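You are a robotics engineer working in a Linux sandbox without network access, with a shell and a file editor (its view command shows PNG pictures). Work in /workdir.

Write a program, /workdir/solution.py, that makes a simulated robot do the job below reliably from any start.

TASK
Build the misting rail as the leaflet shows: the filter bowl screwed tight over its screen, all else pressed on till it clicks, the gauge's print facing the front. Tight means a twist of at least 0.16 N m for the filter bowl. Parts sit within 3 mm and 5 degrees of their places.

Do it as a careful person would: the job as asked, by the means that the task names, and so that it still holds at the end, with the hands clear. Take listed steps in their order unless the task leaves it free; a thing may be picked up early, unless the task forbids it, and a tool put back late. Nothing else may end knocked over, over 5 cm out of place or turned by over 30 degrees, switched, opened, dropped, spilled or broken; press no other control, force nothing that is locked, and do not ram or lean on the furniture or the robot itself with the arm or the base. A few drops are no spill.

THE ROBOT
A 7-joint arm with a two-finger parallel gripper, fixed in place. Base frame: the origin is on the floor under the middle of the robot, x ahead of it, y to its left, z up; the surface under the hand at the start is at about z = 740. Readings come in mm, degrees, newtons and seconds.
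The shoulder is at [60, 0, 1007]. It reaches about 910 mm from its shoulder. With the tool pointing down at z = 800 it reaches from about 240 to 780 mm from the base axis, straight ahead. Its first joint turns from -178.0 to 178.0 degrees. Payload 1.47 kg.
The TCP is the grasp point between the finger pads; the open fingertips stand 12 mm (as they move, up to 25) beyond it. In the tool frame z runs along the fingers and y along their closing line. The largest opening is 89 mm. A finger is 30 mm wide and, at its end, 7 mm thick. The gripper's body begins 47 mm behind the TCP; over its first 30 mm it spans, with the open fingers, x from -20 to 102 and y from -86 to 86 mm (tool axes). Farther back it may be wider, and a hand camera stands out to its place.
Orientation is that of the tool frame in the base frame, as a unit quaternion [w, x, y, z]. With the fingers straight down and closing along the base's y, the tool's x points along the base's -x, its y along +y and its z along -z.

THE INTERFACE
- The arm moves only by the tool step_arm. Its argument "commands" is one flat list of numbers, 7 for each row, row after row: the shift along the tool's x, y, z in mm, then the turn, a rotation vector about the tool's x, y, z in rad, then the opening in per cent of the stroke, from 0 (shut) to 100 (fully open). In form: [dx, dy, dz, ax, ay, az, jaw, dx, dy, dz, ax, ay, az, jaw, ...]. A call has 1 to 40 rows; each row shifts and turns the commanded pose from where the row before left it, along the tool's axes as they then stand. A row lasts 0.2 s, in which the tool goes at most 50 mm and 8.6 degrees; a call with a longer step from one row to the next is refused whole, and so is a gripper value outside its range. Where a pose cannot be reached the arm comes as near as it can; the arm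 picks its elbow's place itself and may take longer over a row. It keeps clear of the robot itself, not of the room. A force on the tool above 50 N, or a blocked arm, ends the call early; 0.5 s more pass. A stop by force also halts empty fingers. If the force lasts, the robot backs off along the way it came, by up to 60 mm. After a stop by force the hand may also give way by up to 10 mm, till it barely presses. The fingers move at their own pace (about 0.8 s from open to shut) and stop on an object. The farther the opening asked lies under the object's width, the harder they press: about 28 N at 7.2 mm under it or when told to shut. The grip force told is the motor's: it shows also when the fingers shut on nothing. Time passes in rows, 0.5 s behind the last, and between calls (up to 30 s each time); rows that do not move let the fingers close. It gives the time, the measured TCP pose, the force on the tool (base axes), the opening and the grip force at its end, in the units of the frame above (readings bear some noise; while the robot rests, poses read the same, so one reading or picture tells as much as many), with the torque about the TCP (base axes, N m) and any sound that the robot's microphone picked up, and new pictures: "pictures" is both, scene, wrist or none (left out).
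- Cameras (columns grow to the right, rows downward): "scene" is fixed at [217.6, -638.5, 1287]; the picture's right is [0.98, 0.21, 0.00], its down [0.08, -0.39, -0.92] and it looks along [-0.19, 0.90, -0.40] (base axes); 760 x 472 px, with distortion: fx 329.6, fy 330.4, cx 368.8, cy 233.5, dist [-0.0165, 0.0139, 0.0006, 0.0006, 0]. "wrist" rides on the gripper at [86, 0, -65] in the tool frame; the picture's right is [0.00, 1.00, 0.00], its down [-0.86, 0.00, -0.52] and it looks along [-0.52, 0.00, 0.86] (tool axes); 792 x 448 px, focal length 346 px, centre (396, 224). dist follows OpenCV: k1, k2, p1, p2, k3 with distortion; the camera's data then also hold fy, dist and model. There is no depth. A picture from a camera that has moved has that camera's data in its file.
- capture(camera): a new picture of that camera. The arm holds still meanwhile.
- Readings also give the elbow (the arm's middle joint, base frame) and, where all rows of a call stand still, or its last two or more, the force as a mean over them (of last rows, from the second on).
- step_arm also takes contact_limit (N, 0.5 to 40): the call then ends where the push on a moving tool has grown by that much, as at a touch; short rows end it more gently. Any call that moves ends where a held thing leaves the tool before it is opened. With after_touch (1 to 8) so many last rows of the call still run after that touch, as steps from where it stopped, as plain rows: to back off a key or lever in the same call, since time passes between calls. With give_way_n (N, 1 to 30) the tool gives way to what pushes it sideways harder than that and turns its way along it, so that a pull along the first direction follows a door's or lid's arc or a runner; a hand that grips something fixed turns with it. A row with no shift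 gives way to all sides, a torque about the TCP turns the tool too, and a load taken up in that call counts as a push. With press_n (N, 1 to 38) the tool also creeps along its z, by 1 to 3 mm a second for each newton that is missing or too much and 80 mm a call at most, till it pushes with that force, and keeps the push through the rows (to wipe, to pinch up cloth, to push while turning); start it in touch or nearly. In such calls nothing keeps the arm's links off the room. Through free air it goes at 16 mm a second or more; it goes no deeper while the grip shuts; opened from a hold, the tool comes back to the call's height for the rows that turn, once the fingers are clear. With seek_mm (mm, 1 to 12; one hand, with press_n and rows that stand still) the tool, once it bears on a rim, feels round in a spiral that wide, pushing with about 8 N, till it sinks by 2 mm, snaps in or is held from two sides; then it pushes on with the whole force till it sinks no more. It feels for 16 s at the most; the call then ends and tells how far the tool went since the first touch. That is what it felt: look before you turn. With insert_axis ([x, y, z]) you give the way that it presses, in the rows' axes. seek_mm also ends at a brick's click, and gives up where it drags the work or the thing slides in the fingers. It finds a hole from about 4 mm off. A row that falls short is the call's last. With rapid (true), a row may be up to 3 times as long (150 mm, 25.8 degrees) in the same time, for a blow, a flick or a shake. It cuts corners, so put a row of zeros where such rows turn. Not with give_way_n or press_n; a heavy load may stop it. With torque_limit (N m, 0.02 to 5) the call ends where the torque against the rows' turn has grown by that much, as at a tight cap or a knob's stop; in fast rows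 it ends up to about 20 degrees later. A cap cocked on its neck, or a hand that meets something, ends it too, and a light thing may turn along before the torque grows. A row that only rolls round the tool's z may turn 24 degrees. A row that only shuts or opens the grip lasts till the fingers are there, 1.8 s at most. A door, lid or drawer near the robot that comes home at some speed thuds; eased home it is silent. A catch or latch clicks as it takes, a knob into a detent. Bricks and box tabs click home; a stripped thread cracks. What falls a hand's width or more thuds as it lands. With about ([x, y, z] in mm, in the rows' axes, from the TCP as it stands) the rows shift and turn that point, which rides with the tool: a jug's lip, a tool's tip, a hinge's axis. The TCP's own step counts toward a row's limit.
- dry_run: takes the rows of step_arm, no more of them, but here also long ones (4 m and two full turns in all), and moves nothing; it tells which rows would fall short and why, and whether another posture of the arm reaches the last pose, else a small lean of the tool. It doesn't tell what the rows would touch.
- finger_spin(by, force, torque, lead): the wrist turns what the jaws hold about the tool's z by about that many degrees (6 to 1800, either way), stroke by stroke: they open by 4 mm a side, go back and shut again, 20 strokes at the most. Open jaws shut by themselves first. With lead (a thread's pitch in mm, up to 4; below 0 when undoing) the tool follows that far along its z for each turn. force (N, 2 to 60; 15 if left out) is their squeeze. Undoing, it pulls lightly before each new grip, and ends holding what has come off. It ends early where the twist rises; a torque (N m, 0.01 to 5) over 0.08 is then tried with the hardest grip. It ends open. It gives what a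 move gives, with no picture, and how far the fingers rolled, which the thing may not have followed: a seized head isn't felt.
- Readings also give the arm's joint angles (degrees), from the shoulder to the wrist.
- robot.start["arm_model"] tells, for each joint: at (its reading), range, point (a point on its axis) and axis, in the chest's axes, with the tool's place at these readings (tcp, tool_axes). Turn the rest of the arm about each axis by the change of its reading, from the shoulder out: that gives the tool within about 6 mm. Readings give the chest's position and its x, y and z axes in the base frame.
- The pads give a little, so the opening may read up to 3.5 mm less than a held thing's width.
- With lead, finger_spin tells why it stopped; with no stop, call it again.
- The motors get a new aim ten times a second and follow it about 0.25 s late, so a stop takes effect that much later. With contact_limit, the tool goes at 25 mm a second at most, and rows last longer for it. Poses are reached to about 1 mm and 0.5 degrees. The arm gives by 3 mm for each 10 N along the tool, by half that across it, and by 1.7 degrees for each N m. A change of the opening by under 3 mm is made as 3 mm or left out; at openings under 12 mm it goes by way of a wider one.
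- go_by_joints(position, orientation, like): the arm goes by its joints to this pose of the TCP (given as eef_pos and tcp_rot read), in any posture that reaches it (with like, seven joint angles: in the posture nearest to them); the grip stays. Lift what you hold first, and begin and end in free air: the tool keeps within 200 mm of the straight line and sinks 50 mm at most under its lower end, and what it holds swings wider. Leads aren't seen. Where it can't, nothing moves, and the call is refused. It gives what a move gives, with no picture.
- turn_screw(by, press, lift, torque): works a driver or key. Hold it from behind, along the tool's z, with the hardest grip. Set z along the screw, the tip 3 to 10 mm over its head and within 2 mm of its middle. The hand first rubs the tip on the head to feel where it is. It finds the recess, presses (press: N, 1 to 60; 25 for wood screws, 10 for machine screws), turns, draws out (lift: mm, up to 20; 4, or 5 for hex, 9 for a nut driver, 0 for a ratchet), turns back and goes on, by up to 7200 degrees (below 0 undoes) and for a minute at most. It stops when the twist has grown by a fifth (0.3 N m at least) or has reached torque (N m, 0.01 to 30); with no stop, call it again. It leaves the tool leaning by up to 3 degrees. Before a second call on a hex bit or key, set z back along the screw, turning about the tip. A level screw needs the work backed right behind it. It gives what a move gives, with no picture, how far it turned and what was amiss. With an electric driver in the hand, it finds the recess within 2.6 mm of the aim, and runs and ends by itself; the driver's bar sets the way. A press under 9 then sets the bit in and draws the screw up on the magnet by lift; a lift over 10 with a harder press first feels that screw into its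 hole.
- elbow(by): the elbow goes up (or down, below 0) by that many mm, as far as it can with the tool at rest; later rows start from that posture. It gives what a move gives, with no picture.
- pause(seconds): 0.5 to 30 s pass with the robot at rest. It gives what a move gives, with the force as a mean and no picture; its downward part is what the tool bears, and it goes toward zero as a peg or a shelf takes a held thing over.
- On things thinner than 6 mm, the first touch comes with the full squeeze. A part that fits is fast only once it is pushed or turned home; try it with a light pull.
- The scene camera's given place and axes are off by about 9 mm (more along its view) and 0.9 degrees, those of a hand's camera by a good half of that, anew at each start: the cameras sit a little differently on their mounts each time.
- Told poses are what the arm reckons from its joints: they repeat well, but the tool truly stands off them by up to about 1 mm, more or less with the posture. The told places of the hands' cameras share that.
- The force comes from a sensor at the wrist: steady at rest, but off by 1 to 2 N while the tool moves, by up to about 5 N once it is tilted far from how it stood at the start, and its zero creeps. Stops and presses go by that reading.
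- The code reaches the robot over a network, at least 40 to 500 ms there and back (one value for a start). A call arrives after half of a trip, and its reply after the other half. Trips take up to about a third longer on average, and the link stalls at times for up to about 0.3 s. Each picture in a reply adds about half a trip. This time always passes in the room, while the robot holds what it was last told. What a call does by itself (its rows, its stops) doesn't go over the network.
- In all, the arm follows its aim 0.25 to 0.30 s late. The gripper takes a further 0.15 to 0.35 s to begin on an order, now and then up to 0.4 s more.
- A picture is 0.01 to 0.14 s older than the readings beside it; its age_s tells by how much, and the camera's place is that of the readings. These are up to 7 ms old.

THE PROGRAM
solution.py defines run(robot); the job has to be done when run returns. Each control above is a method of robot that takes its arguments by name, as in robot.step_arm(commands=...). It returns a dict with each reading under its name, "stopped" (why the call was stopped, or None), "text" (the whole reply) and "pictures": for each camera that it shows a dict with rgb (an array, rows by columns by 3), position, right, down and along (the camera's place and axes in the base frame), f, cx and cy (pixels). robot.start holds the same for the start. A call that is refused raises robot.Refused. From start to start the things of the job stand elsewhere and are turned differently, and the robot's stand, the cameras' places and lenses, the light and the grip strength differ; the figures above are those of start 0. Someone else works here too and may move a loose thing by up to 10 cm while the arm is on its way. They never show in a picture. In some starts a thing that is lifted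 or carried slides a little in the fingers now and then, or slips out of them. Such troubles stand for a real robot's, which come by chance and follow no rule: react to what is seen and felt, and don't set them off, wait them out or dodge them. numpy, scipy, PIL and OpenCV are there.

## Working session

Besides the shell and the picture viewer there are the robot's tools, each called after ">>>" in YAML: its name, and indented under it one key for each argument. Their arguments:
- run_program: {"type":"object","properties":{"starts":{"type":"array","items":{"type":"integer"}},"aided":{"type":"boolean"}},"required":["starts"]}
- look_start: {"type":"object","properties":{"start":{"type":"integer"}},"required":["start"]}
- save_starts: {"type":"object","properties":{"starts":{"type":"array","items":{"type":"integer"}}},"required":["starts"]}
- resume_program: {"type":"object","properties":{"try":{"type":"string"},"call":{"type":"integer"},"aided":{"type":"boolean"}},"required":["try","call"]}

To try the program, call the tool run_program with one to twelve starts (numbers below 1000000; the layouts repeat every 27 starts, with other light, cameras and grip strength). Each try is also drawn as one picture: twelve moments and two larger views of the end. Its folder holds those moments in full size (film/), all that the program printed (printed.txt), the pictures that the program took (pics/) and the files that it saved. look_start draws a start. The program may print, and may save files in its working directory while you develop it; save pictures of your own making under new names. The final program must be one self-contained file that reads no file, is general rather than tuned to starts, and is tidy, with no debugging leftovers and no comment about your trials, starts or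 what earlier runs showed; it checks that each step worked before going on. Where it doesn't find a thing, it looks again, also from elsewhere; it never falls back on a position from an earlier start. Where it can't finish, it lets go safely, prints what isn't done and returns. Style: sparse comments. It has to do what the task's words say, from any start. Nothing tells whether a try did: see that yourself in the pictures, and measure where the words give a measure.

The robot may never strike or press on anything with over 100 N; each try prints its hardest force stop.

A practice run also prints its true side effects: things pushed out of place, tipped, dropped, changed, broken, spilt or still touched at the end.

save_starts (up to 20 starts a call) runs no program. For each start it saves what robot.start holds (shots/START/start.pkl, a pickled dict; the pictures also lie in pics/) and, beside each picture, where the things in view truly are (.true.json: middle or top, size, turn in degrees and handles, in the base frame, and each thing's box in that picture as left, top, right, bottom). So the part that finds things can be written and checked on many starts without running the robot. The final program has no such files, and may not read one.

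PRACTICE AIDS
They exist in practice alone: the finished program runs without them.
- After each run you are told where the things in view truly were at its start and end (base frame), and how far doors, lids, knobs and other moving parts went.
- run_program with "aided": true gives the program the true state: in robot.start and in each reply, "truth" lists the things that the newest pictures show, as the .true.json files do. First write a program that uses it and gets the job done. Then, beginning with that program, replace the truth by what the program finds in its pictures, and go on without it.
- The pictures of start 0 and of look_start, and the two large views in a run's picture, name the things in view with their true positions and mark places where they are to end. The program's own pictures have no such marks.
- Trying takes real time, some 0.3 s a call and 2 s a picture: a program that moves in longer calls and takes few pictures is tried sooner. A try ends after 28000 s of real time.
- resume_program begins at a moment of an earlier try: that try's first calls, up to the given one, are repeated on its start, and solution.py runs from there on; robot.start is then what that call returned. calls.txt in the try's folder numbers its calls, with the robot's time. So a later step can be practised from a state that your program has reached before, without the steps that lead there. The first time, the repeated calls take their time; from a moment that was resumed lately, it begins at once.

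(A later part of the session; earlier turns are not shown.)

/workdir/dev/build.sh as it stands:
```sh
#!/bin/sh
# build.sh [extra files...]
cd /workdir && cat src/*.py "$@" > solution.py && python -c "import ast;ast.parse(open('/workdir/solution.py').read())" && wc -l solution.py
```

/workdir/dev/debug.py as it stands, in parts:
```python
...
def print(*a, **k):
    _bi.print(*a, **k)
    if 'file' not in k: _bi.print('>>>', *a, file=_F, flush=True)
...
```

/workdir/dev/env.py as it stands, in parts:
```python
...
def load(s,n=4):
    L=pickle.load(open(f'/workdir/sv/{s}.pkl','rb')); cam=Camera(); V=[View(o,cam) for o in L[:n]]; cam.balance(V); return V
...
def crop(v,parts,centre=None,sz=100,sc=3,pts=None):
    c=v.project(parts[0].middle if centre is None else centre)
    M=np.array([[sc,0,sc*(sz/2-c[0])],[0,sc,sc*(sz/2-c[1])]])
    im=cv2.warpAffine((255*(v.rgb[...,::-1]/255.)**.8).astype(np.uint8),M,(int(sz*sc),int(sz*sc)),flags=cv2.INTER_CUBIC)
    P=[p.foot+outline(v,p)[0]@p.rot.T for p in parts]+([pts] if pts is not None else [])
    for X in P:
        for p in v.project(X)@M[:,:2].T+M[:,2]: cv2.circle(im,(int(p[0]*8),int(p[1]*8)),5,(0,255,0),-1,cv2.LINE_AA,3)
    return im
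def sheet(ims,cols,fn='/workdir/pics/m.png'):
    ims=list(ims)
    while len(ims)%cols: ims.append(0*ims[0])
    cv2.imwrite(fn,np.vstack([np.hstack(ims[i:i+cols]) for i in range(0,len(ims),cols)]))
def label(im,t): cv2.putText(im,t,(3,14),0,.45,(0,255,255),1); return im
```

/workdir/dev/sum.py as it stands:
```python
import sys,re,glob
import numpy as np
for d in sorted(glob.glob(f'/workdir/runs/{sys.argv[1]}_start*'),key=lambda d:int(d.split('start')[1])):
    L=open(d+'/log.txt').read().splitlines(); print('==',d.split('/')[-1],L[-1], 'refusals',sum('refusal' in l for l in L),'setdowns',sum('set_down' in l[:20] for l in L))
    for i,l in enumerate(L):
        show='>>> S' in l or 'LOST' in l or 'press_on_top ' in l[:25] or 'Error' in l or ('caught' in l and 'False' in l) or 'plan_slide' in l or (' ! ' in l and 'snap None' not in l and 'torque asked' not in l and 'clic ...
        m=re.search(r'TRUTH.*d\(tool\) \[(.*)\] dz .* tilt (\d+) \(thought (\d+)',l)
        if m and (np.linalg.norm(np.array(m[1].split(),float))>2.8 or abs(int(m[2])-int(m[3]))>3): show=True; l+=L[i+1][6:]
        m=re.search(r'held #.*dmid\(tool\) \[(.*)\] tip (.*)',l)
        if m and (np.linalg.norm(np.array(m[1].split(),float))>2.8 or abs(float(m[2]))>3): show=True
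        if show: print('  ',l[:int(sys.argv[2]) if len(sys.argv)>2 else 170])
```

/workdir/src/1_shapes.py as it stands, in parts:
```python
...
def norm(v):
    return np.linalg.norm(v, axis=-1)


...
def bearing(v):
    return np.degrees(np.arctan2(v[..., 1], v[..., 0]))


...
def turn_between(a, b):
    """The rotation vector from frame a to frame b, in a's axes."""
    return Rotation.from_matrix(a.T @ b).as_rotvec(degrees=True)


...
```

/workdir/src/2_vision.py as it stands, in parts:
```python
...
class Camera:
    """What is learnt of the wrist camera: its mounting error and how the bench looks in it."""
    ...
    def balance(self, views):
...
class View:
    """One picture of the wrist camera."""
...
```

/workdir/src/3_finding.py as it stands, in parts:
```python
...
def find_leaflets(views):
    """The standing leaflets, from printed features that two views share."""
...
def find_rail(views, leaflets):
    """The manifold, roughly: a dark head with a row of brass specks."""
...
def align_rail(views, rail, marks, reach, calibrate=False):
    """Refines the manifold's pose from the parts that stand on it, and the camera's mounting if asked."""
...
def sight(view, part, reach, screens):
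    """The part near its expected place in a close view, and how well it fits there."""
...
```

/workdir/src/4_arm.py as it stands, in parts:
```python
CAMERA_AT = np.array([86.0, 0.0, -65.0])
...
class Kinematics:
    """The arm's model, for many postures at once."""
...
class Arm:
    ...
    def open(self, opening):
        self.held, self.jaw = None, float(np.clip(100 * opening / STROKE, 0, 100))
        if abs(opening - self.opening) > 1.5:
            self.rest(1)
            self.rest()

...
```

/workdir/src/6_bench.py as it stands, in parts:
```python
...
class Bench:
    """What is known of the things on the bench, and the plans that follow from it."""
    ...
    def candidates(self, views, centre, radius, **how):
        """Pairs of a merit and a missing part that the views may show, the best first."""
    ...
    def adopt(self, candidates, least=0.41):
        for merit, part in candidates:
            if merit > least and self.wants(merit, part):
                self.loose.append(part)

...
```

>>> run_program:
  starts: [294,295,296,297,298,299,300]

```text
start 294: the program ran to its end; ended at 935 s after 525 calls; force stops 0; side effects: none; picture: runs/062_start294/film.png
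truly, at the start (base frame, mm): mist manifold middle [658.0, 203.0, 768.0], turned -82.0 degrees; filter screen middle [479.0, 519.0, 757.0], turned -118.0 degrees; filter bowl middle [637.0, 546.0, 767.0], turned -112.0 degrees; valve wheel middle [598.0, 458.0, 753.0], turned -121.0 degrees; pressure gauge middle [512.0, 355.0, 755.0], turned -60.0 degrees; long riser middle [500.0, 257.0, 808.0], turned -85.0 degrees; blue nozzle middle [442.0, 151.0, 750.0], turned 176.0 degrees; short riser middle [511.0, 125.0, 788.0], turned -85.0 degrees; orange nozzle middle [488.0, 12.0, 750.0], turned -42.0 degrees; short riser middle [507.0, 169.0, 788.0], turned -85.0 degrees; orange nozzle middle [545.0, 63.0, 750.0], turned -132.0 degrees; long riser middle [503.0, 213.0, 808.0], turned -85.0 degrees; blue nozzle middle [756.0, 210.0, 750.0], turned -136.0 degrees; pale slat middle [673.0, -345.0, 747.0], turned 1.0 degrees; pale slat middle [673.0, -395.0, 747.0], turned -1.0 degrees
truly, at the end (base frame, mm): mist manifold middle [658.0, 203.0, 768.0], turned -82.0 degrees; filter screen middle [638.0, 333.0, 801.0], turned -145.0 degrees; filter bowl middle [638.0, 334.0, 804.0], turned -104.0 degrees; valve wheel middle [647.0, 279.0, 789.0], turned -83.0 degrees; pressure gauge middle [655.0, 225.0, 791.0], turned -82.0 degrees; long riser middle [662.0, 175.0, 830.0], turned -97.0 degrees; blue nozzle middle [662.0, 175.0, 885.0], turned 129.0 degrees; short riser middle [668.0, 134.0, 810.0], turned -87.0 degrees; orange nozzle middle [674.0, 92.0, 845.0], turned -81.0 degrees; short riser middle [674.0, 92.0, 810.0], turned -107.0 degrees; orange nozzle middle [668.0, 134.0, 845.0], turned 99.0 degrees; long riser middle [681.0, 51.0, 830.0], turned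 -107.0 degrees; blue nozzle middle [681.0, 51.0, 885.0], turned -127.0 degrees
The misting rail is built.

start 295: the program ran to its end; ended at 995 s after 579 calls; force stops 0; side effects: none; picture: runs/062_start295/film.png
truly, at the start (base frame, mm): mist manifold middle [709.0, 222.0, 768.0], turned -89.0 degrees; filter screen middle [513.0, 459.0, 757.0], turned -38.0 degrees; filter bowl middle [598.0, 408.0, 759.0], turned -129.0 degrees; valve wheel middle [456.0, 314.0, 753.0], turned 29.0 degrees; pressure gauge middle [515.0, 383.0, 755.0], turned -146.0 degrees; long riser middle [535.0, 148.0, 808.0], turned -91.0 degrees; blue nozzle middle [601.0, 228.0, 750.0], turned -98.0 degrees; short riser middle [531.0, 16.0, 788.0], turned -91.0 degrees; orange nozzle middle [458.0, 147.0, 750.0], turned 59.0 degrees; short riser middle [532.0, 60.0, 788.0], turned -91.0 degrees; orange nozzle middle [510.0, -94.0, 750.0], turned -32.0 degrees; long riser middle [534.0, 104.0, 808.0], turned -91.0 degrees; blue nozzle middle [457.0, -2.0, 750.0], turned -85.0 degrees; peg strip middle [533.0, 82.0, 753.0], turned -91.0 degrees; pale slat middle [673.0, -345.0, 747.0], turned 1.0 degrees; pale slat middle [673.0, -395.0, 747.0], turned -1.0 degrees
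truly, at the end (base frame, mm): mist manifold middle [679.0, 198.0, 768.0], turned -89.0 degrees; filter screen middle [675.0, 331.0, 801.0], turned -58.0 degrees; filter bowl middle [676.0, 330.0, 804.0], turned -142.0 degrees; valve wheel middle [677.0, 275.0, 789.0], turned -11.0 degrees; pressure gauge middle [678.0, 220.0, 791.0], turned -89.0 degrees; long riser middle [680.0, 170.0, 830.0], turned -90.0 degrees; blue nozzle middle [682.0, 44.0, 885.0], turned 162.0 degrees; short riser middle [681.0, 128.0, 810.0], turned -80.0 degrees; orange nozzle middle [682.0, 86.0, 845.0], turned -88.0 degrees; short riser middle [682.0, 86.0, 810.0], turned -110.0 degrees; orange nozzle middle [681.0, 128.0, 845.0], turned -169.0 degrees; long riser middle [683.0, 44.0, 830.0], turned -101.0 degrees; blue nozzle middle [680.0, 170.0, 885.0], turned -168.0 degrees
The misting rail is built.

start 296: the program ran to its end; ended at 869 s after 487 calls; force stops 0; side effects: none; picture: runs/062_start296/film.png
truly, at the start (base frame, mm): mist manifold middle [702.0, 55.0, 768.0], turned 94.0 degrees; filter screen middle [573.0, 524.0, 757.0], turned -111.0 degrees; filter bowl middle [662.0, 483.0, 767.0], turned -79.0 degrees; valve wheel middle [560.0, 439.0, 753.0], turned 90.0 degrees; pressure gauge middle [589.0, 303.0, 755.0], turned 19.0 degrees; long riser middle [514.0, 264.0, 808.0], turned -92.0 degrees; blue nozzle middle [511.0, -99.0, 750.0], turned 55.0 degrees; short riser middle [509.0, 132.0, 788.0], turned -92.0 degrees; orange nozzle middle [579.0, -16.0, 750.0], turned -96.0 degrees; short riser middle [511.0, 176.0, 788.0], turned -92.0 degrees; orange nozzle middle [473.0, 73.0, 750.0], turned 9.0 degrees; long riser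 middle [512.0, 220.0, 808.0], turned -92.0 degrees; blue nozzle middle [606.0, 44.0, 750.0], turned 86.0 degrees; peg strip middle [512.0, 198.0, 753.0], turned -92.0 degrees
truly, at the end (base frame, mm): mist manifold middle [702.0, 55.0, 768.0], turned 94.0 degrees; filter screen middle [710.0, -76.0, 801.0], turned -176.0 degrees; filter bowl middle [711.0, -77.0, 804.0], turned 16.0 degrees; valve wheel middle [707.0, -22.0, 789.0], turned 94.0 degrees; pressure gauge middle [703.0, 33.0, 791.0], turned 93.0 degrees; long riser middle [700.0, 83.0, 830.0], turned -118.0 degrees; blue nozzle middle [691.0, 209.0, 885.0], turned -166.0 degrees; short riser middle [697.0, 125.0, 810.0], turned -98.0 degrees; orange nozzle middle [697.0, 125.0, 845.0], turned -177.0 degrees; short riser middle [694.0, 167.0, 810.0], turned -118.0 degrees; orange nozzle middle [694.0, 167.0, 845.0], turned -175.0 degrees; long riser middle [691.0, 209.0, 830.0], turned -98.0 degrees; blue nozzle middle [700.0, 83.0, 885.0], turned -86.0 degrees
The misting rail is built.

start 297: the program ran to its end; ended at 1051 s after 541 calls; force stops 0; side effects: none; picture: runs/062_start297/film.png
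truly, at the start (base frame, mm): mist manifold middle [560.0, 332.0, 768.0], turned -37.0 degrees; filter screen middle [288.0, 344.0, 757.0], turned -18.0 degrees; filter bowl middle [469.0, 578.0, 759.0], turned 60.0 degrees; valve wheel middle [285.0, 566.0, 753.0], turned -153.0 degrees; pressure gauge middle [387.0, 263.0, 755.0], turned 53.0 degrees; long riser middle [489.0, 235.0, 808.0], turned -74.0 degrees; blue nozzle middle [619.0, 71.0, 750.0], turned 152.0 degrees; short riser middle [525.0, 108.0, 788.0], turned -74.0 degrees; orange nozzle middle [659.0, 23.0, 750.0], turned 17.0 degrees; short riser middle [513.0, 151.0, 788.0], turned -74.0 degrees; orange nozzle middle [837.0, 147.0, 750.0], turned 123.0 degrees; long riser middle [501.0, 193.0, 808.0], turned -74.0 degrees; blue nozzle middle [557.0, -14.0, 750.0], turned -85.0 degrees; peg strip middle [507.0, 172.0, 753.0], turned -74.0 degrees; misting rail leaflet middle [732.0, 445.0, 873.0], turned -47.0 degrees
truly, at the end (base frame, mm): mist manifold middle [560.0, 332.0, 768.0], turned -37.0 degrees; filter screen middle [453.0, 410.0, 801.0], turned -20.0 degrees; filter bowl middle [454.0, 410.0, 804.0], turned -151.0 degrees; valve wheel middle [498.0, 377.0, 789.0], turned -150.0 degrees; pressure gauge middle [542.0, 345.0, 791.0], turned -37.0 degrees; long riser middle [582.0, 315.0, 830.0], turned -70.0 degrees; blue nozzle middle [582.0, 315.0, 885.0], turned -136.0 degrees; short riser middle [616.0, 290.0, 810.0], turned -54.0 degrees; orange nozzle middle [616.0, 290.0, 845.0], turned -147.0 degrees; short riser middle [650.0, 265.0, 810.0], turned -98.0 degrees; orange nozzle middle [650.0, 265.0, 845.0], turned -86.0 degrees; long riser middle [684.0, 240.0, 830.0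], turned -71.0 degrees; blue nozzle middle [684.0, 240.0, 885.0], turned -157.0 degrees
The misting rail is built.

start 298: the program ran to its end; ended at 895 s after 521 calls; force stops 0; side effects: none; picture: runs/062_start298/film.png
truly, at the start (base frame, mm): mist manifold middle [617.0, 322.0, 768.0], turned -109.0 degrees; filter screen middle [493.0, 547.0, 757.0], turned -119.0 degrees; filter bowl middle [689.0, 584.0, 767.0], turned -68.0 degrees; valve wheel middle [461.0, 608.0, 753.0], turned 117.0 degrees; pressure gauge middle [420.0, 382.0, 755.0], turned -50.0 degrees; long riser middle [478.0, 307.0, 808.0], turned -94.0 degrees; blue nozzle middle [409.0, -14.0, 750.0], turned -22.0 degrees; short riser middle [469.0, 175.0, 788.0], turned -94.0 degrees; orange nozzle middle [471.0, 67.0, 750.0], turned -71.0 degrees; short riser middle [472.0, 219.0, 788.0], turned -94.0 degrees; orange nozzle middle [632.0, 102.0, 750.0], turned 35.0 degrees; long riser middle [475.0, 263.0, 808.0], turned -94.0 degrees; blue nozzle middle [394.0, 210.0, 750.0], turned 177.0 degrees
truly, at the end (base frame, mm): mist manifold middle [591.0, 281.0, 768.0], turned -108.0 degrees; filter screen middle [631.0, 405.0, 801.0], turned -136.0 degrees; filter bowl middle [632.0, 406.0, 804.0], turned -64.0 degrees; valve wheel middle [614.0, 354.0, 789.0], turned 99.0 degrees; pressure gauge middle [597.0, 301.0, 791.0], turned -108.0 degrees; long riser middle [543.0, 134.0, 830.0], turned -112.0 degrees; blue nozzle middle [543.0, 134.0, 885.0], turned -56.0 degrees; short riser middle [569.0, 214.0, 810.0], turned -90.0 degrees; orange nozzle middle [569.0, 214.0, 845.0], turned 162.0 degrees; short riser middle [556.0, 174.0, 810.0],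 turned -101.0 degrees; orange nozzle middle [556.0, 174.0, 845.0], turned -107.0 degrees; long riser middle [582.0, 254.0, 830.0], turned -100.0 degrees; blue nozzle middle [582.0, 254.0, 885.0], turned 121.0 degrees; peg strip middle [473.0, 241.0, 753.0], turned -94.0 degrees
The misting rail is built.

start 299: the program ran to its end; ended at 909 s after 511 calls; force stops 0; side effects: none; picture: runs/062_start299/film.png
truly, at the start (base frame, mm): mist manifold middle [301.0, 501.0, 768.0], turned -171.0 degrees; filter screen middle [-11.0, 559.0, 757.0], turned -84.0 degrees; filter bowl middle [68.0, 569.0, 759.0], turned 10.0 degrees; valve wheel middle [-10.0, 621.0, 753.0], turned -34.0 degrees; pressure gauge middle [132.0, 314.0, 755.0], turned 46.0 degrees; long riser middle [321.0, 385.0, 808.0], turned -25.0 degrees; blue nozzle middle [525.0, 478.0, 750.0], turned -87.0 degrees; short riser middle [441.0, 329.0, 788.0], turned -25.0 degrees; orange nozzle middle [580.0, 399.0, 750.0], turned -64.0 degrees; short riser middle [401.0, 347.0, 788.0], turned -25.0 degrees; orange nozzle middle [587.0, 343.0, 750.0], turned -2.0 degrees; long riser middle [361.0, 366.0, 808.0], turned -25.0 degrees; blue nozzle middle [521.0, 295.0, 750.0], turned -18.0 degrees; peg strip middle [381.0, 357.0, 753.0], turned -25.0 degrees
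truly, at the end (base frame, mm): mist manifold middle [301.0, 501.0, 768.0], turned -171.0 degrees; filter screen middle [431.0, 521.0, 801.0], turned -125.0 degrees; filter bowl middle [432.0, 521.0, 804.0], turned -26.0 degrees; valve wheel middle [377.0, 513.0, 789.0], turned -65.0 degrees; pressure gauge middle [323.0, 504.0, 791.0], turned -171.0 degrees; long riser middle [274.0, 496.0, 830.0], turned -17.0 degrees; blue nozzle middle [274.0, 496.0, 885.0], turned -20.0 degrees; short riser middle [232.0, 490.0, 810.0], turned 4.0 degrees; orange nozzle middle [232.0, 490.0, 845.0], turned -83.0 degrees; short riser middle [191.0, 483.0, 810.0], turned -7.0 degrees; orange nozzle middle [191.0, 484.0, 845.0], turned -171.0 degrees; long riser middle [149.0, 477.0, 830.0], turned 4.0 degrees; blue nozzle middle [149.0, 477.0, 885.0], turned -149.0 degrees
The misting rail is built.

start 300: the program ran to its end; ended at 1193 s after 517 calls; force stops 0; side effects: none; picture: runs/062_start300/film.png
truly, at the start (base frame, mm): mist manifold middle [195.0, 619.0, 768.0], turned -179.0 degrees; filter screen middle [-83.0, 602.0, 757.0], turned -46.0 degrees; filter bowl middle [28.0, 459.0, 767.0], turned 33.0 degrees; valve wheel middle [85.0, 534.0, 753.0], turned -83.0 degrees; pressure gauge middle [-1.0, 526.0, 755.0], turned 97.0 degrees; long riser middle [136.0, 453.0, 808.0], turned -10.0 degrees; blue nozzle middle [429.0, 493.0, 750.0], turned 97.0 degrees; short riser middle [266.0, 431.0, 788.0], turned -10.0 degrees; orange nozzle middle [349.0, 480.0, 750.0], turned 90.0 degrees; short riser middle [223.0, 439.0, 788.0], turned -10.0 degrees; orange nozzle middle [371.0, 407.0, 750.0], turned -78.0 degrees; long riser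 middle [179.0, 446.0, 808.0], turned -10.0 degrees; blue nozzle middle [272.0, 532.0, 750.0], turned 64.0 degrees; peg strip middle [201.0, 442.0, 753.0], turned -10.0 degrees
truly, at the end (base frame, mm): mist manifold middle [195.0, 619.0, 768.0], turned -179.0 degrees; filter screen middle [326.0, 620.0, 801.0], turned -86.0 degrees; filter bowl middle [327.0, 620.0, 804.0], turned 12.0 degrees; valve wheel middle [272.0, 620.0, 789.0], turned -144.0 degrees; pressure gauge middle [217.0, 619.0, 791.0], turned -179.0 degrees; long riser middle [167.0, 618.0, 830.0], turned -10.0 degrees; blue nozzle middle [167.0, 618.0, 885.0], turned -98.0 degrees; short riser middle [125.0, 618.0, 810.0], turned 10.0 degrees; orange nozzle middle [125.0, 618.0, 845.0], turned -101.0 degrees; short riser middle [83.0, 617.0, 810.0], turned -9.0 degrees; orange nozzle middle [83.0, 617.0, 845.0], turned -90.0 degrees; long riser middle [41.0, 617.0, 830.0], turned 12.0 degrees; blue nozzle middle [41.0, 617.0, 885.0], turned -58.0 degrees
Setback: the filter bowl is not where it was seen.
The misting rail is built.
```

```bash
cd /workdir && python3 dev/sum.py 062 170; grep -B3 -A4 "not where it was" runs/062_start300/log.txt | cut -c1-170; cp -r src bak/src_g; dev/build.sh; awk 'length>120' solution.py; python3 /tmp/unused.py; python3 -m pyflakes solution.py 2>&1 | head; grep -nE "open\(|pickle|truth|TEST|debug|print\(|start [0-9]|trial" solution.py; grep -n "#" solution.py
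```

```text
== 062_start294 [936] END done 12 cpu 68 refusals 2 setdowns 2
== 062_start295 [995] END done 12 cpu 64 refusals 4 setdowns 2
   [100] plan_slide (696.00) -> ([-30. -35.   0.] () .)  
== 062_start296 [869] END done 12 cpu 62 refusals 1 setdowns 1
== 062_start297 [1051] END done 12 cpu 87 refusals 1 setdowns 3
   [231]   held #27 n1 m0.50 dmid(tool) [ 3.4  0.5 10.1] tip 10.6
   [235]   held #28 n2 m0.45 dmid(tool) [-0.  -0.   6.2] tip -1.0
   [463]   held #37 n1 m0.55 dmid(tool) [-0.3  0.2 11.5] tip 0.6
   [466]   held #38 n2 m0.56 dmid(tool) [-0.3  0.3 11.3] tip 0.4
== 062_start298 [895] END done 12 cpu 63 refusals 1 setdowns 1
   [101] plan_slide (696.00) -> ([-25. -55.   0.] () .)  
== 062_start299 [909] END done 12 cpu 67 refusals 5 setdowns 1
== 062_start300 [1193] END done 12 cpu 85 refusals 1 setdowns 1
   >>> Setback: the filter bowl is not where it was seen.
[176]   bear 0.5: moved [0. 0. 0.] F [0.8 1.6 1. ] 0s
[182] plan (filter bowl@[ 28.  459.2 740. ] filter bowl@[328.3 620.2 777. ] ()) -> (hold(0,w38,c0.4) . . None)  
[194] sight  -> (0.00 None) #23 
>>> Setback: the filter bowl is not where it was seen.
[244] examine (filter bowl@[ 21.3 407.8 740. ] 0.55) -> (0.59 filter bowl@[ 21.3 408.2 740. ]) #29 5s
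[244] adopt  -> None [] 
[244] plan (filter bowl@[ 21.3 408.2 740. ] filter bowl@[328.3 620.2 777. ] ()) -> (hold(0,w38,c0.4) . . None)  
[257] sight  -> (0.52 filter bowl@[ 21.4 408.1 740. ]) #30 
2215 solution.py
unused def run
always given find_parts unusual
always given find_parts spots
python3.13: No module named pyflakes
1149:    def open(self, opening):
1156:        self.open(0.0)
1678:        arm.open(STROKE)
1799:        arm.open(opening)
1844:            arm.open(hold.width + SPARE)
1929:        self.arm.open(self.arm.opening + SPARE)
2065:            arm.open(arm.opening + 2 * SPARE)
2072:        arm.open(seat.shape.grip[0] + SPARE)
2145:        arm.open(width + 2 * SPARE)
2172:            print(f'Setback: {trouble}.')
2215:    print('Not fitted: ' + ', '.join(left) if left else 'The misting rail is built.')
19:# Along the manifold: the filter head, then the six spigots.
152:# bulk: cylinders (radius, from, to) that enclose it; grip: the width and the stretch to hold.
302:# Colours as log brightness, log red/green and log blue/green against the bench: mean, spread.
413:            # Edge strength from 0 to 1, as a vector at twice the edge normal's angle.
427:        # The rest go by the tone against that of the wider surroundings.
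522:    # Every side of the part has to find its edges.
526:    # A nozzle's ends look much alike but for its brass tip.
596:# How steeply a part's axis rises when it has tipped over onto two of its rims.
719:    # Till the camera's mounting is known, each picture may be off by some pixels.
895:            # One view alone may mislead; it will do only in a search, where a closer look follows.
981:        # A pose that hides its faint edges matches well, so the length of edge that it accounts for counts more.
1000:# How far the first joint may turn towards the mast behind the arm.
1400:# The leaflet's steps: the part, its station, and its height over the manifold.
1405:# What it costs a plan to move another part out of the way, and to set a part down for a new grip.
1634:# Where to feel for a pin: across the fingers' closing line, and along it.
1646:    # Looking
1711:            # Bare spigots look alike, so the head has to fit too.
1780:            seen = seen.nudged(0.0, 180 * UP)  # Its two ends are alike.
1791:    # Handling
1956:    # Fitting
1983:                # A large offset counts only once a second view bears it out.
2020:                # It does not lift off, so it has taken hold.
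2023:            # Where the part went plainly deeper than here, it was on the pin.
2067:        # A thread that binds at once is crossed.
```

```bash
cd /workdir && sed -i -E 's/def open\(self/def open_to(self/; s/(arm|self)\.open\(/\1.open_to(/' src/*.py && dev/build.sh && awk 'length>120' solution.py; grep -c "open_to" solution.py; grep -n "open(" solution.py; python3 -c "import solution" && tail -12 solution.py && md5sum solution.py && cp solution.py bak/final_a.py; rm -rf __pycache__
```

```text
2215 solution.py
9
            self.setbacks = 0 if bench.done > done else self.setbacks + 1
            if self.setbacks:
                with self.attempt():
                    self.back_off()


def run(robot):
    job = Job(robot)
    job.build()
    job.withdraw()
    left = [kind for kind, _, _ in STEPS[job.bench.done:]]
    print('Not fitted: ' + ', '.join(left) if left else 'The misting rail is built.')
fb01a9d64a63c7bb14ed90e228b6c030  solution.py
```

>>> run_program:
  starts: [301,302,303,304,305,306,307]

```text
start 301: the program ran to its end; ended at 953 s after 501 calls; force stops 0; side effects: none; picture: runs/063_start301/film.png
truly, at the start (base frame, mm): mist manifold middle [469.0, 287.0, 768.0], turned 134.0 degrees; filter screen middle [227.0, 351.0, 757.0], turned -110.0 degrees; filter bowl middle [433.0, 543.0, 767.0], turned -83.0 degrees; valve wheel middle [250.0, 547.0, 753.0], turned 166.0 degrees; pressure gauge middle [223.0, 271.0, 755.0], turned -104.0 degrees; long riser middle [362.0, 196.0, 808.0], turned -29.0 degrees; blue nozzle middle [617.0, 276.0, 750.0], turned -27.0 degrees; short riser middle [477.0, 131.0, 788.0], turned -29.0 degrees; orange nozzle middle [594.0, 52.0, 750.0], turned -14.0 degrees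; short riser middle [438.0, 153.0, 788.0], turned -29.0 degrees; orange nozzle middle [332.0, 139.0, 750.0], turned -16.0 degrees; long riser middle [400.0, 174.0, 808.0], turned -29.0 degrees; blue nozzle middle [539.0, 85.0, 750.0], turned -153.0 degrees; blue seedling pot middle [84.0, 522.0, 787.0], turned 54.0 degrees; pink seedling pot middle [144.0, 603.0, 787.0], turned 36.0 degrees
truly, at the end (base frame, mm): mist manifold middle [468.0, 286.0, 768.0], turned 134.0 degrees; filter screen middle [559.0, 191.0, 801.0], turned -157.0 degrees; filter bowl middle [560.0, 191.0, 804.0], turned -114.0 degrees; valve wheel middle [522.0, 231.0, 789.0], turned 141.0 degrees; pressure gauge middle [483.0, 270.0, 791.0], turned 134.0 degrees; long riser middle [361.0, 396.0, 830.0], turned -5.0 degrees; blue nozzle middle [448.0, 306.0, 885.0], turned -45.0 degrees; short riser middle [419.0, 336.0, 810.0], turned -6.0 degrees; orange nozzle middle [419.0, 336.0, 845.0], turned -45.0 degrees; short riser middle [390.0, 366.0, 810.0], turned -45.0 degrees; orange nozzle middle [390.0, 366.0, 845.0], turned 27.0 degrees; long riser middle [448.0, 306.0, 830.0], turned -15.0 degrees; blue nozzle middle [360.0, 396.0, 885.0], turned 146.0 degrees
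Setback: the orange nozzle is not where it was seen.
The misting rail is built.

start 302: the program ran to its end; ended at 1115 s after 607 calls; force stops 0; side effects: none; picture: runs/063_start302/film.png
truly, at the start (base frame, mm): mist manifold middle [724.0, 224.0, 768.0], turned 90.0 degrees; valve wheel middle [519.0, 428.0, 753.0], turned -18.0 degrees; pressure gauge middle [586.0, 357.0, 755.0], turned 36.0 degrees; long riser middle [525.0, 269.0, 808.0], turned -104.0 degrees; blue nozzle middle [616.0, 264.0, 750.0], turned -83.0 degrees; short riser middle [492.0, 141.0, 788.0], turned -104.0 degrees; orange nozzle middle [553.0, 19.0, 750.0], turned 113.0 degrees; short riser middle [503.0, 183.0, 788.0], turned -104.0 degrees; orange nozzle middle [620.0, 195.0, 750.0], turned 22.0 degrees; long riser middle [514.0, 226.0, 808.0], turned -104.0 degrees; blue nozzle middle [438.0, 12.0, 750.0], turned -14.0 degrees; pale slat middle [673.0, -345.0, 747.0], turned 1.0 degrees; peg strip middle [509.0, 205.0, 753.0], turned -104.0 degrees; pale slat middle [673.0, -395.0, 747.0], turned -1.0 degrees
truly, at the end (base frame, mm): mist manifold middle [725.0, 224.0, 768.0], turned 90.0 degrees; filter screen middle [725.0, 91.0, 801.0], turned -164.0 degrees; filter bowl middle [724.0, 92.0, 804.0], turned -81.0 degrees; valve wheel middle [724.0, 147.0, 789.0], turned -81.0 degrees; pressure gauge middle [725.0, 202.0, 791.0], turned 90.0 degrees; long riser middle [725.0, 378.0, 830.0], turned -105.0 degrees; blue nozzle middle [725.0, 378.0, 885.0], turned -149.0 degrees; short riser middle [725.0, 294.0, 810.0], turned -14.0 degrees; orange nozzle middle [725.0, 294.0, 845.0], turned 179.0 degrees; short riser middle [725.0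, 336.0, 810.0], turned -66.0 degrees; orange nozzle middle [725.0, 336.0, 845.0], turned 148.0 degrees; long riser middle [725.0, 252.0, 830.0], turned -16.0 degrees; blue nozzle middle [725.0, 252.0, 885.0], turned -160.0 degrees
The misting rail is built.

start 303: the program ran to its end; ended at 1119 s after 548 calls; force stops 0; side effects: none; picture: runs/063_start303/film.png
truly, at the start (base frame, mm): mist manifold middle [659.0, 234.0, 768.0], turned -93.0 degrees; filter screen middle [568.0, 485.0, 757.0], turned -139.0 degrees; filter bowl middle [658.0, 497.0, 759.0], turned 10.0 degrees; valve wheel middle [550.0, 160.0, 753.0], turned -105.0 degrees; pressure gauge middle [492.0, 424.0, 755.0], turned -136.0 degrees; long riser middle [458.0, 281.0, 808.0], turned -90.0 degrees; blue nozzle middle [573.0, -16.0, 750.0], turned 76.0 degrees; short riser middle [458.0, 149.0, 788.0], turned -90.0 degrees; orange nozzle middle [525.0, 73.0, 750.0], turned 60.0 degrees; short riser middle [458.0, 193.0, 788.0], turned -90.0 degrees; orange nozzle middle [437.0, -43.0, 750.0], turned -174.0 degrees; long riser middle [458.0, 237.0, 808.0], turned -90.0 degrees; blue nozzle middle [478.0, 58.0, 750.0], turned 155.0 degrees; peg strip middle [458.0, 215.0, 753.0], turned -90.0 degrees
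truly, at the end (base frame, mm): mist manifold middle [651.0, 229.0, 768.0], turned -93.0 degrees; filter screen middle [657.0, 361.0, 801.0], turned -152.0 degrees; filter bowl middle [657.0, 361.0, 804.0], turned 49.0 degrees; valve wheel middle [655.0, 306.0, 789.0], turned -68.0 degrees; pressure gauge middle [652.0, 251.0, 791.0], turned -93.0 degrees; long riser middle [643.0, 75.0, 830.0], turned -122.0 degrees; blue nozzle middle [643.0, 76.0, 885.0], turned -92.0 degrees; short riser middle [647.0, 159.0, 810.0], turned -93.0 degrees; orange nozzle middle [645.0, 117.0, 845.0], turned -92.0 degrees; short riser middle [645.0, 117.0, 810.0], turned -112.0 degrees; orange nozzle middle [647.0, 159.0, 845.0], turned -167.0 degrees; long riser middle [649.0, 201.0, 830.0], turned -103.0 degrees; blue nozzle middle [649.0, 201.0, 885.0], turned -163.0 degrees
The misting rail is built.

start 304: the program ran to its end; ended at 1096 s after 558 calls; force stops 0; side effects: none; picture: runs/063_start304/film.png
truly, at the start (base frame, mm): mist manifold middle [707.0, 145.0, 768.0], turned 87.0 degrees; filter screen middle [539.0, 467.0, 757.0], turned 24.0 degrees; filter bowl middle [724.0, 391.0, 759.0], turned 137.0 degrees; valve wheel middle [607.0, 248.0, 753.0], turned -103.0 degrees; pressure gauge middle [482.0, 376.0, 755.0], turned 90.0 degrees; long riser middle [478.0, 286.0, 808.0], turned -97.0 degrees; blue nozzle middle [566.0, 151.0, 750.0], turned 101.0 degrees; short riser middle [463.0, 155.0, 788.0], turned -97.0 degrees; orange nozzle middle [492.0, -22.0, 750.0], turned -45.0 degrees; short riser middle [468.0, 199.0, 788.0], turned -97.0 degrees; orange nozzle middle [535.0, 91.0, 750.0], turned 24.0 degrees; long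 riser middle [473.0, 242.0, 808.0], turned -97.0 degrees; blue nozzle middle [549.0, -68.0, 750.0], turned -137.0 degrees; pale slat middle [673.0, -395.0, 747.0], turned 1.0 degrees; pale slat middle [673.0, -445.0, 747.0], turned -1.0 degrees; pale slat middle [673.0, -495.0, 747.0], turned -1.0 degrees
truly, at the end (base frame, mm): mist manifold middle [706.0, 145.0, 768.0], turned 87.0 degrees; filter screen middle [699.0, 13.0, 801.0], turned -13.0 degrees; filter bowl middle [699.0, 13.0, 804.0], turned 139.0 degrees; valve wheel middle [702.0, 68.0, 789.0], turned -116.0 degrees; pressure gauge middle [705.0, 123.0, 791.0], turned 88.0 degrees; long riser middle [707.0, 173.0, 830.0], turned -120.0 degrees; blue nozzle middle [707.0, 173.0, 885.0], turned -164.0 degrees; short riser middle [710.0, 215.0, 810.0], turned -100.0 degrees; orange nozzle middle [712.0, 257.0, 845.0], turned 168.0 degrees; short riser middle [712.0, 257.0, 810.0], turned -80.0 degrees; orange nozzle middle [710.0, 215.0, 845.0], turned -162.0 degrees; long riser middle [714.0, 299.0, 830.0], turned -99.0 degrees; blue nozzle middle [714.0, 299.0, 885.0], turned -152.0 degrees
The misting rail is built.

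start 305: the program ran to its end; ended at 1058 s after 539 calls; force stops 0; side effects: none; picture: runs/063_start305/film.png
truly, at the start (base frame, mm): mist manifold middle [271.0, 536.0, 768.0], turned 177.0 degrees; filter screen middle [-46.0, 526.0, 757.0], turned -94.0 degrees; filter bowl middle [-9.0, 656.0, 759.0], turned 101.0 degrees; valve wheel middle [87.0, 637.0, 753.0], turned 78.0 degrees; pressure gauge middle [-12.0, 388.0, 755.0], turned 14.0 degrees; long riser middle [179.0, 371.0, 808.0], turned -4.0 degrees; blue nozzle middle [482.0, 433.0, 750.0], turned -97.0 degrees; short riser middle [311.0, 362.0, 788.0], turned -4.0 degrees; orange nozzle middle [524.0, 617.0, 750.0], turned -156.0 degrees; short riser middle [267.0, 365.0, 788.0], turned -4.0 degrees; orange nozzle middle [469.0, 374.0, 750.0], turned 78.0 degrees; long riser middle [223.0, 368.0, 808.0], turned -4.0 degrees; blue nozzle middle [544.0, 478.0, 750.0], turned -108.0 degrees
truly, at the end (base frame, mm): mist manifold middle [271.0, 536.0, 768.0], turned 176.0 degrees; filter screen middle [403.0, 527.0, 801.0], turned -138.0 degrees; filter bowl middle [403.0, 527.0, 804.0], turned -119.0 degrees; valve wheel middle [348.0, 531.0, 789.0], turned 76.0 degrees; pressure gauge middle [293.0, 534.0, 791.0], turned 177.0 degrees; long riser middle [243.0, 537.0, 830.0], turned -7.0 degrees; blue nozzle middle [118.0, 545.0, 885.0], turned -174.0 degrees; short riser middle [202.0, 540.0, 810.0], turned 13.0 degrees; orange nozzle middle [160.0, 543.0, 845.0], turned 146.0 degrees; short riser middle [160.0, 543.0, 810.0], turned -18.0 degrees; orange nozzle middle [202.0, 540.0, 845.0], turned -104.0 degrees; long riser middle [118.0, 545.0, 830.0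], turned 13.0 degrees; blue nozzle middle [243.0, 537.0, 885.0], turned -14.0 degrees
The misting rail is built.

start 306: the program ran to its end; ended at 1252 s after 577 calls; force stops 0; side effects: none; picture: runs/063_start306/film.png
truly, at the start (base frame, mm): mist manifold middle [719.0, 123.0, 768.0], turned 116.0 degrees; filter screen middle [559.0, 482.0, 757.0], turned -60.0 degrees; filter bowl middle [775.0, 439.0, 759.0], turned -172.0 degrees; valve wheel middle [700.0, 507.0, 753.0], turned -13.0 degrees; pressure gauge middle [645.0, 378.0, 755.0], turned 58.0 degrees; long riser middle [530.0, 282.0, 808.0], turned -84.0 degrees; blue nozzle middle [495.0, -42.0, 750.0], turned -141.0 degrees; short riser middle [544.0, 151.0, 788.0], turned -84.0 degrees; orange nozzle middle [571.0, -48.0, 750.0], turned -15.0 degrees; short riser middle [540.0, 195.0, 788.0], turned -84.0 degrees; orange nozzle middle [629.0, -132.0, 750.0], turned -161.0 degrees; long riser middle [535.0, 238.0, 808.0], turned -84.0 degrees; blue nozzle middle [509.0, -96.0, 750.0], turned -120.0 degrees; peg strip middle [537.0, 217.0, 753.0], turned -84.0 degrees; blue seedling pot middle [578.0, 660.0, 787.0], turned 9.0 degrees
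truly, at the end (base frame, mm): mist manifold middle [698.0, 123.0, 768.0], turned 116.0 degrees; filter screen middle [754.0, 3.0, 801.0], turned -139.0 degrees; filter bowl middle [755.0, 3.0, 804.0], turned -44.0 degrees; valve wheel middle [731.0, 53.0, 789.0], turned -118.0 degrees; pressure gauge middle [707.0, 103.0, 791.0], turned 116.0 degrees; long riser middle [686.0, 148.0, 830.0], turned -99.0 degrees; blue nozzle middle [495.0, -42.0, 750.0], turned -141.0 degrees; short riser middle [667.0, 186.0, 810.0], turned -87.0 degrees; orange nozzle middle [668.0, 186.0, 845.0], turned -164.0 degrees; short riser middle [649.0, 224.0, 810.0], turned -99.0 degrees; orange nozzle middle [629.0, -132.0, 750.0], turned -161.0 degrees; long riser middle [631.0, 261.0, 830.0], turned -88.0 degrees; blue nozzle middle [509.0, -96.0, 750.0], turned -120.0 degrees
Setback: no grasp of the orange nozzle was found.
Setback: no grasp of the orange nozzle was found.
Setback: no grasp of the orange nozzle was found.
Setback: no grasp of the orange nozzle was found.
Setback: no grasp of the orange nozzle was found.
Setback: no grasp of the orange nozzle was found.
Setback: no grasp of the orange nozzle was found.
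Setback: no grasp of the orange nozzle was found.
Setback: no grasp of the orange nozzle was found.
Setback: no grasp of the orange nozzle was found.
Not fitted: orange nozzle, blue nozzle, blue nozzle

start 307: the program ran to its end; ended at 1056 s after 566 calls; force stops 0; side effects: none; picture: runs/063_start307/film.png
truly, at the start (base frame, mm): mist manifold middle [757.0, 119.0, 768.0], turned -79.0 degrees; filter screen middle [577.0, 408.0, 757.0], turned 154.0 degrees; filter bowl middle [732.0, 355.0, 759.0], turned 28.0 degrees; valve wheel middle [639.0, 342.0, 753.0], turned 73.0 degrees; pressure gauge middle [588.0, 270.0, 755.0], turned 31.0 degrees; long riser middle [611.0, 117.0, 808.0], turned -87.0 degrees; blue nozzle middle [860.0, -111.0, 750.0], turned 179.0 degrees; short riser middle [617.0, -15.0, 788.0], turned -87.0 degrees; orange nozzle middle [629.0, -116.0, 750.0], turned -148.0 degrees; short riser middle [615.0, 29.0, 788.0], turned -87.0 degrees; orange nozzle middle [540.0, -25.0, 750.0], turned -44.0 degrees; long riser middle [613.0, 73.0, 808.0], turned -87.0 degrees; blue nozzle middle [711.0, -100.0, 750.0], turned 35.0 degrees; peg strip middle [614.0, 51.0, 753.0], turned -87.0 degrees; blue seedling pot middle [578.0, 610.0, 787.0], turned 9.0 degrees
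truly, at the end (base frame, mm): mist manifold middle [706.0, 123.0, 768.0], turned -79.0 degrees; filter screen middle [680.0, 252.0, 801.0], turned 139.0 degrees; filter bowl middle [681.0, 252.0, 804.0], turned 129.0 degrees; valve wheel middle [691.0, 198.0, 789.0], turned 24.0 degrees; pressure gauge middle [702.0, 144.0, 791.0], turned -79.0 degrees; long riser middle [712.0, 95.0, 830.0], turned -87.0 degrees; blue nozzle middle [736.0, -28.0, 885.0], turned -110.0 degrees; short riser middle [720.0, 54.0, 810.0], turned -85.0 degrees; orange nozzle middle [728.0, 13.0, 845.0], turned -169.0 degrees; short riser middle [728.0, 13.0, 810.0], turned -115.0 degrees; orange nozzle middle [720.0, 54.0, 845.0], turned -168.0 degrees; long riser middle [736.0, -28.0, 830.0], turned -98.0 degrees; blue nozzle middle [712.0, 95.0, 885.0], turned 141.0 degrees
The misting rail is built.
```

```bash
cd /workdir && ls runs/063_start306 runs/063_start306/pics | head -20; ls runs/063_start306/pics | wc -l; ls runs/063_start306/pics | tail -4; grep -n "pictures" runs/063_start306/calls.txt | tail -62 | cut -c1-60 | awk '{printf "%s | ", $0} END {print ""}' | cut -c1-1500; tail -5 runs/063_start306/calls.txt | cut -c1-300
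```

```text
runs/063_start306:
calls.txt
film
film.png
pics
printed.txt
solution.py

runs/063_start306/pics:
000_scene.json
000_scene.png
000_wrist.json
000_wrist.png
002_wrist.json
002_wrist.png
005_wrist.json
005_wrist.png
007_wrist.json
007_wrist.png
010_wrist.json
206
628_wrist.json
628_wrist.png
630_wrist.json
630_wrist.png

573 1243.4 s step_arm
574 1244.9 s step_arm
575 1248.0 s step_arm
576 1249.2 s step_arm
577 1251.8 s go_by_joints
```

```bash
cd /workdir && python3 - <<'EOF'
import glob,json,cv2,numpy as np
F=sorted(glob.glob('runs/063_start306/pics/*_wrist.png'))
for f in F[-56:-40]:
    j=json.load(open(f[:-3]+'json')); print(f[-13:-10],j['position'],j['along'])
ims=[]
for f in F[-51:-42]:
    im=cv2.imread(f); im=cv2.resize(im,None,fx=.7,fy=.7); cv2.putText(im,f[-13:-10],(3,14),0,.5,(0,255,255),1); ims.append(im)
cv2.imwrite('pics/m.png',np.vstack([np.hstack(ims[i:i+3]) for i in (0,3,6)]))
EOF
```

```text
381 [662.0, 229.0, 991.8] [0.1407, -0.4975, -0.8561]
402 [468.6, 291.8, 970.7] [0.3943, -0.3322, -0.8569]
412 [569.0, 319.9, 991.9] [0.3687, -0.3627, -0.8559]
436 [673.2, -76.0, 829.0] [-0.8463, 0.2207, -0.4849]
449 [633.5, 174.4, 996.5] [0.4682, 0.1301, -0.874]
451 [652.6, 180.2, 995.7] [0.4681, 0.1301, -0.874]
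484 [680.2, -215.1, 856.3] [-0.3574, 0.6378, -0.6823]
487 [585.9, -26.3, 855.0] [0.2826, -0.6634, -0.6929]
489 [691.7, -196.8, 879.1] [-0.3682, 0.393, -0.8426]
491 [609.9, -51.2, 878.5] [0.1242, -0.5271, -0.8407]
494 [685.5, -211.6, 856.7] [-0.3848, 0.6184, -0.6853]
499 [582.0, -26.3, 855.2] [0.3001, -0.6584, -0.6902]
501 [637.0, -216.4, 876.8] [-0.0482, 0.514, -0.8564]
503 [610.8, -25.0, 855.5] [0.1519, -0.7022, -0.6956]
505 [624.3, -215.4, 876.7] [0.0218, 0.5174, -0.8555]
507 [616.9, -23.5, 855.3] [0.1112, -0.7115, -0.6938]
```

View /workdir/pics/m.png

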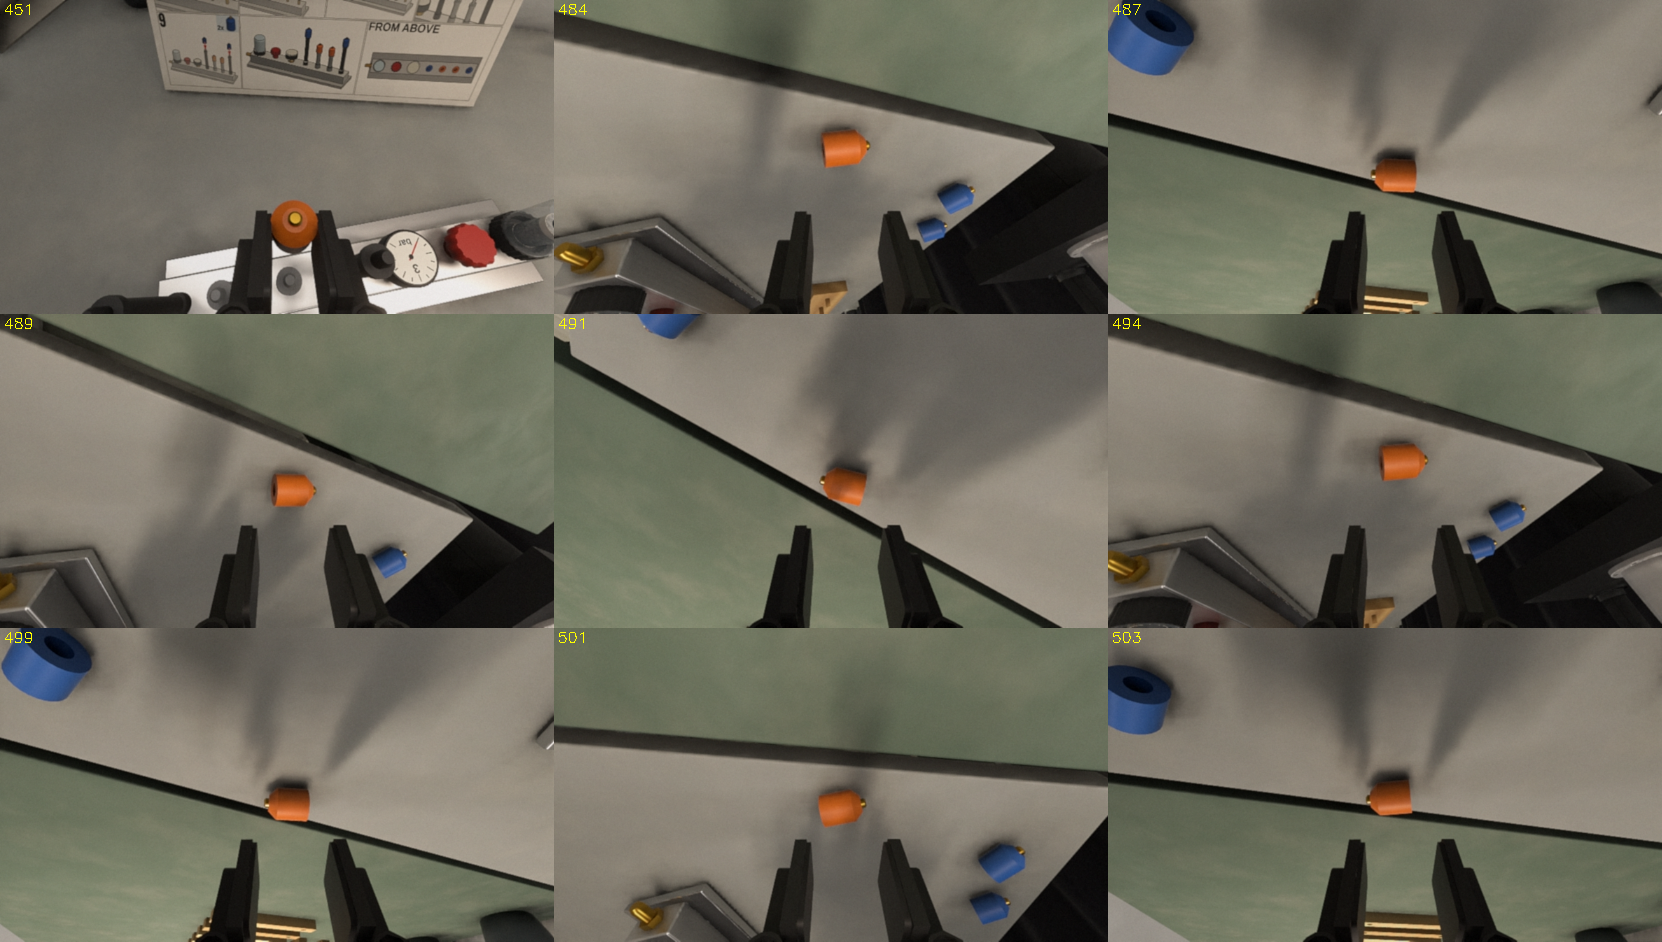

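```bash
cd /workdir && cat > dev/pv.py <<'EOF'
exec(open('/workdir/dev/env.py').read())
import json
def picview(f,cam,opening=88.8):
    j=json.load(open(f[:-3]+'json')); j['rgb']=cv2.imread(f)[...,::-1].copy()
    R=np.column_stack([j['right'],j['down'],j['along']]); C=np.array([[0,1,0],[-.857,0,-.515],[-.515,0,.857]]).T
    rot=Rotation.from_matrix(R@C.T); pos=np.array(j['position'])-rot.as_matrix()@CAMERA_AT
    return View(dict(pictures={'wrist':j},eef_pos=pos,tcp_rot=np.roll(rot.as_quat(),1),gripper_width=opening),cam)
def resurvey(d):
    F=sorted(glob.glob(d+'/pics/*_wrist.png'))[1:]; cam=Camera()
    V=[picview(f,cam) for f in F[:21]]; cam.balance(V[:13]); lf=find_leaflets(V[:13]); rough=find_rail(V[:13],lf)
    rail=align_rail(V[13:16],rough,rough.stations,28,calibrate=True); rail=align_rail(V[13:21],rail,rail.stations,5,calibrate=True)
    b=Bench(Kinematics(pickle.load(open('/workdir/shots/0/start.pkl','rb')))); b.rail=rail; b.leaflets=lf
    return F,cam,V,b
EOF
cat > dev/t37.py <<'EOF'
exec(open('/workdir/dev/pv.py').read())
F,cam,V,b=resurvey('/workdir/runs/063_start306'); print(cam.mount,b.rail.pose)
b.adopt(b.candidates(V[:18],b.rail.origin,750))
p=min(b.loose,key=lambda p:norm(p.middle-[629,-132,750])); print(p.middle,bearing(p.axis)); ims=[]
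for f in F[-50:-38]:
    v=picview(f,cam,40); m,q=sight(v,p,14,[])
    print(f[-13:-10],f'{m:.2f}',q.middle,round(bearing(q.axis)),'turn',round(norm(turn_between(q.rot,p.rot))),'move',round(norm(q.middle-p.middle),1)); ims.append(label(crop(v,[q]),f[-13:-10])); p=q
sheet(ims,6)
EOF
python3 dev/t37.py
```

```text
[-6.94 -8.45  3.7  -0.29 -0.09  0.31] [717.36 124.66 115.89]
[ 627.85 -133.13  750.  ] -159.24030098803883
484 0.62 [ 629.31 -133.64  750.  ] -159 turn 0 move 1.5
487 0.72 [ 628.26 -133.22  750.  ] -162 turn 3 move 1.1
489 0.64 [ 628.99 -133.2   750.  ] -161 turn 1 move 0.7
491 0.75 [ 628.84 -133.32  750.  ] -160 turn 1 move 0.2
494 0.61 [ 628.84 -133.57  750.  ] -157 turn 3 move 0.3
499 0.71 [ 628.61 -133.9   750.  ] -162 turn 5 move 0.4
501 0.70 [ 628.58 -133.52  750.  ] -161 turn 1 move 0.4
503 0.78 [ 628.92 -133.69  750.  ] -160 turn 1 move 0.4
505 0.68 [ 628.64 -133.1   750.  ] -162 turn 2 move 0.7
507 0.77 [ 628.68 -133.74  750.  ] -161 turn 1 move 0.6
513 0.66 [ 628.52 -133.31  750.  ] -162 turn 0 move 0.5
515 0.72 [ 628.91 -133.33  750.  ] -161 turn 1 move 0.4
```

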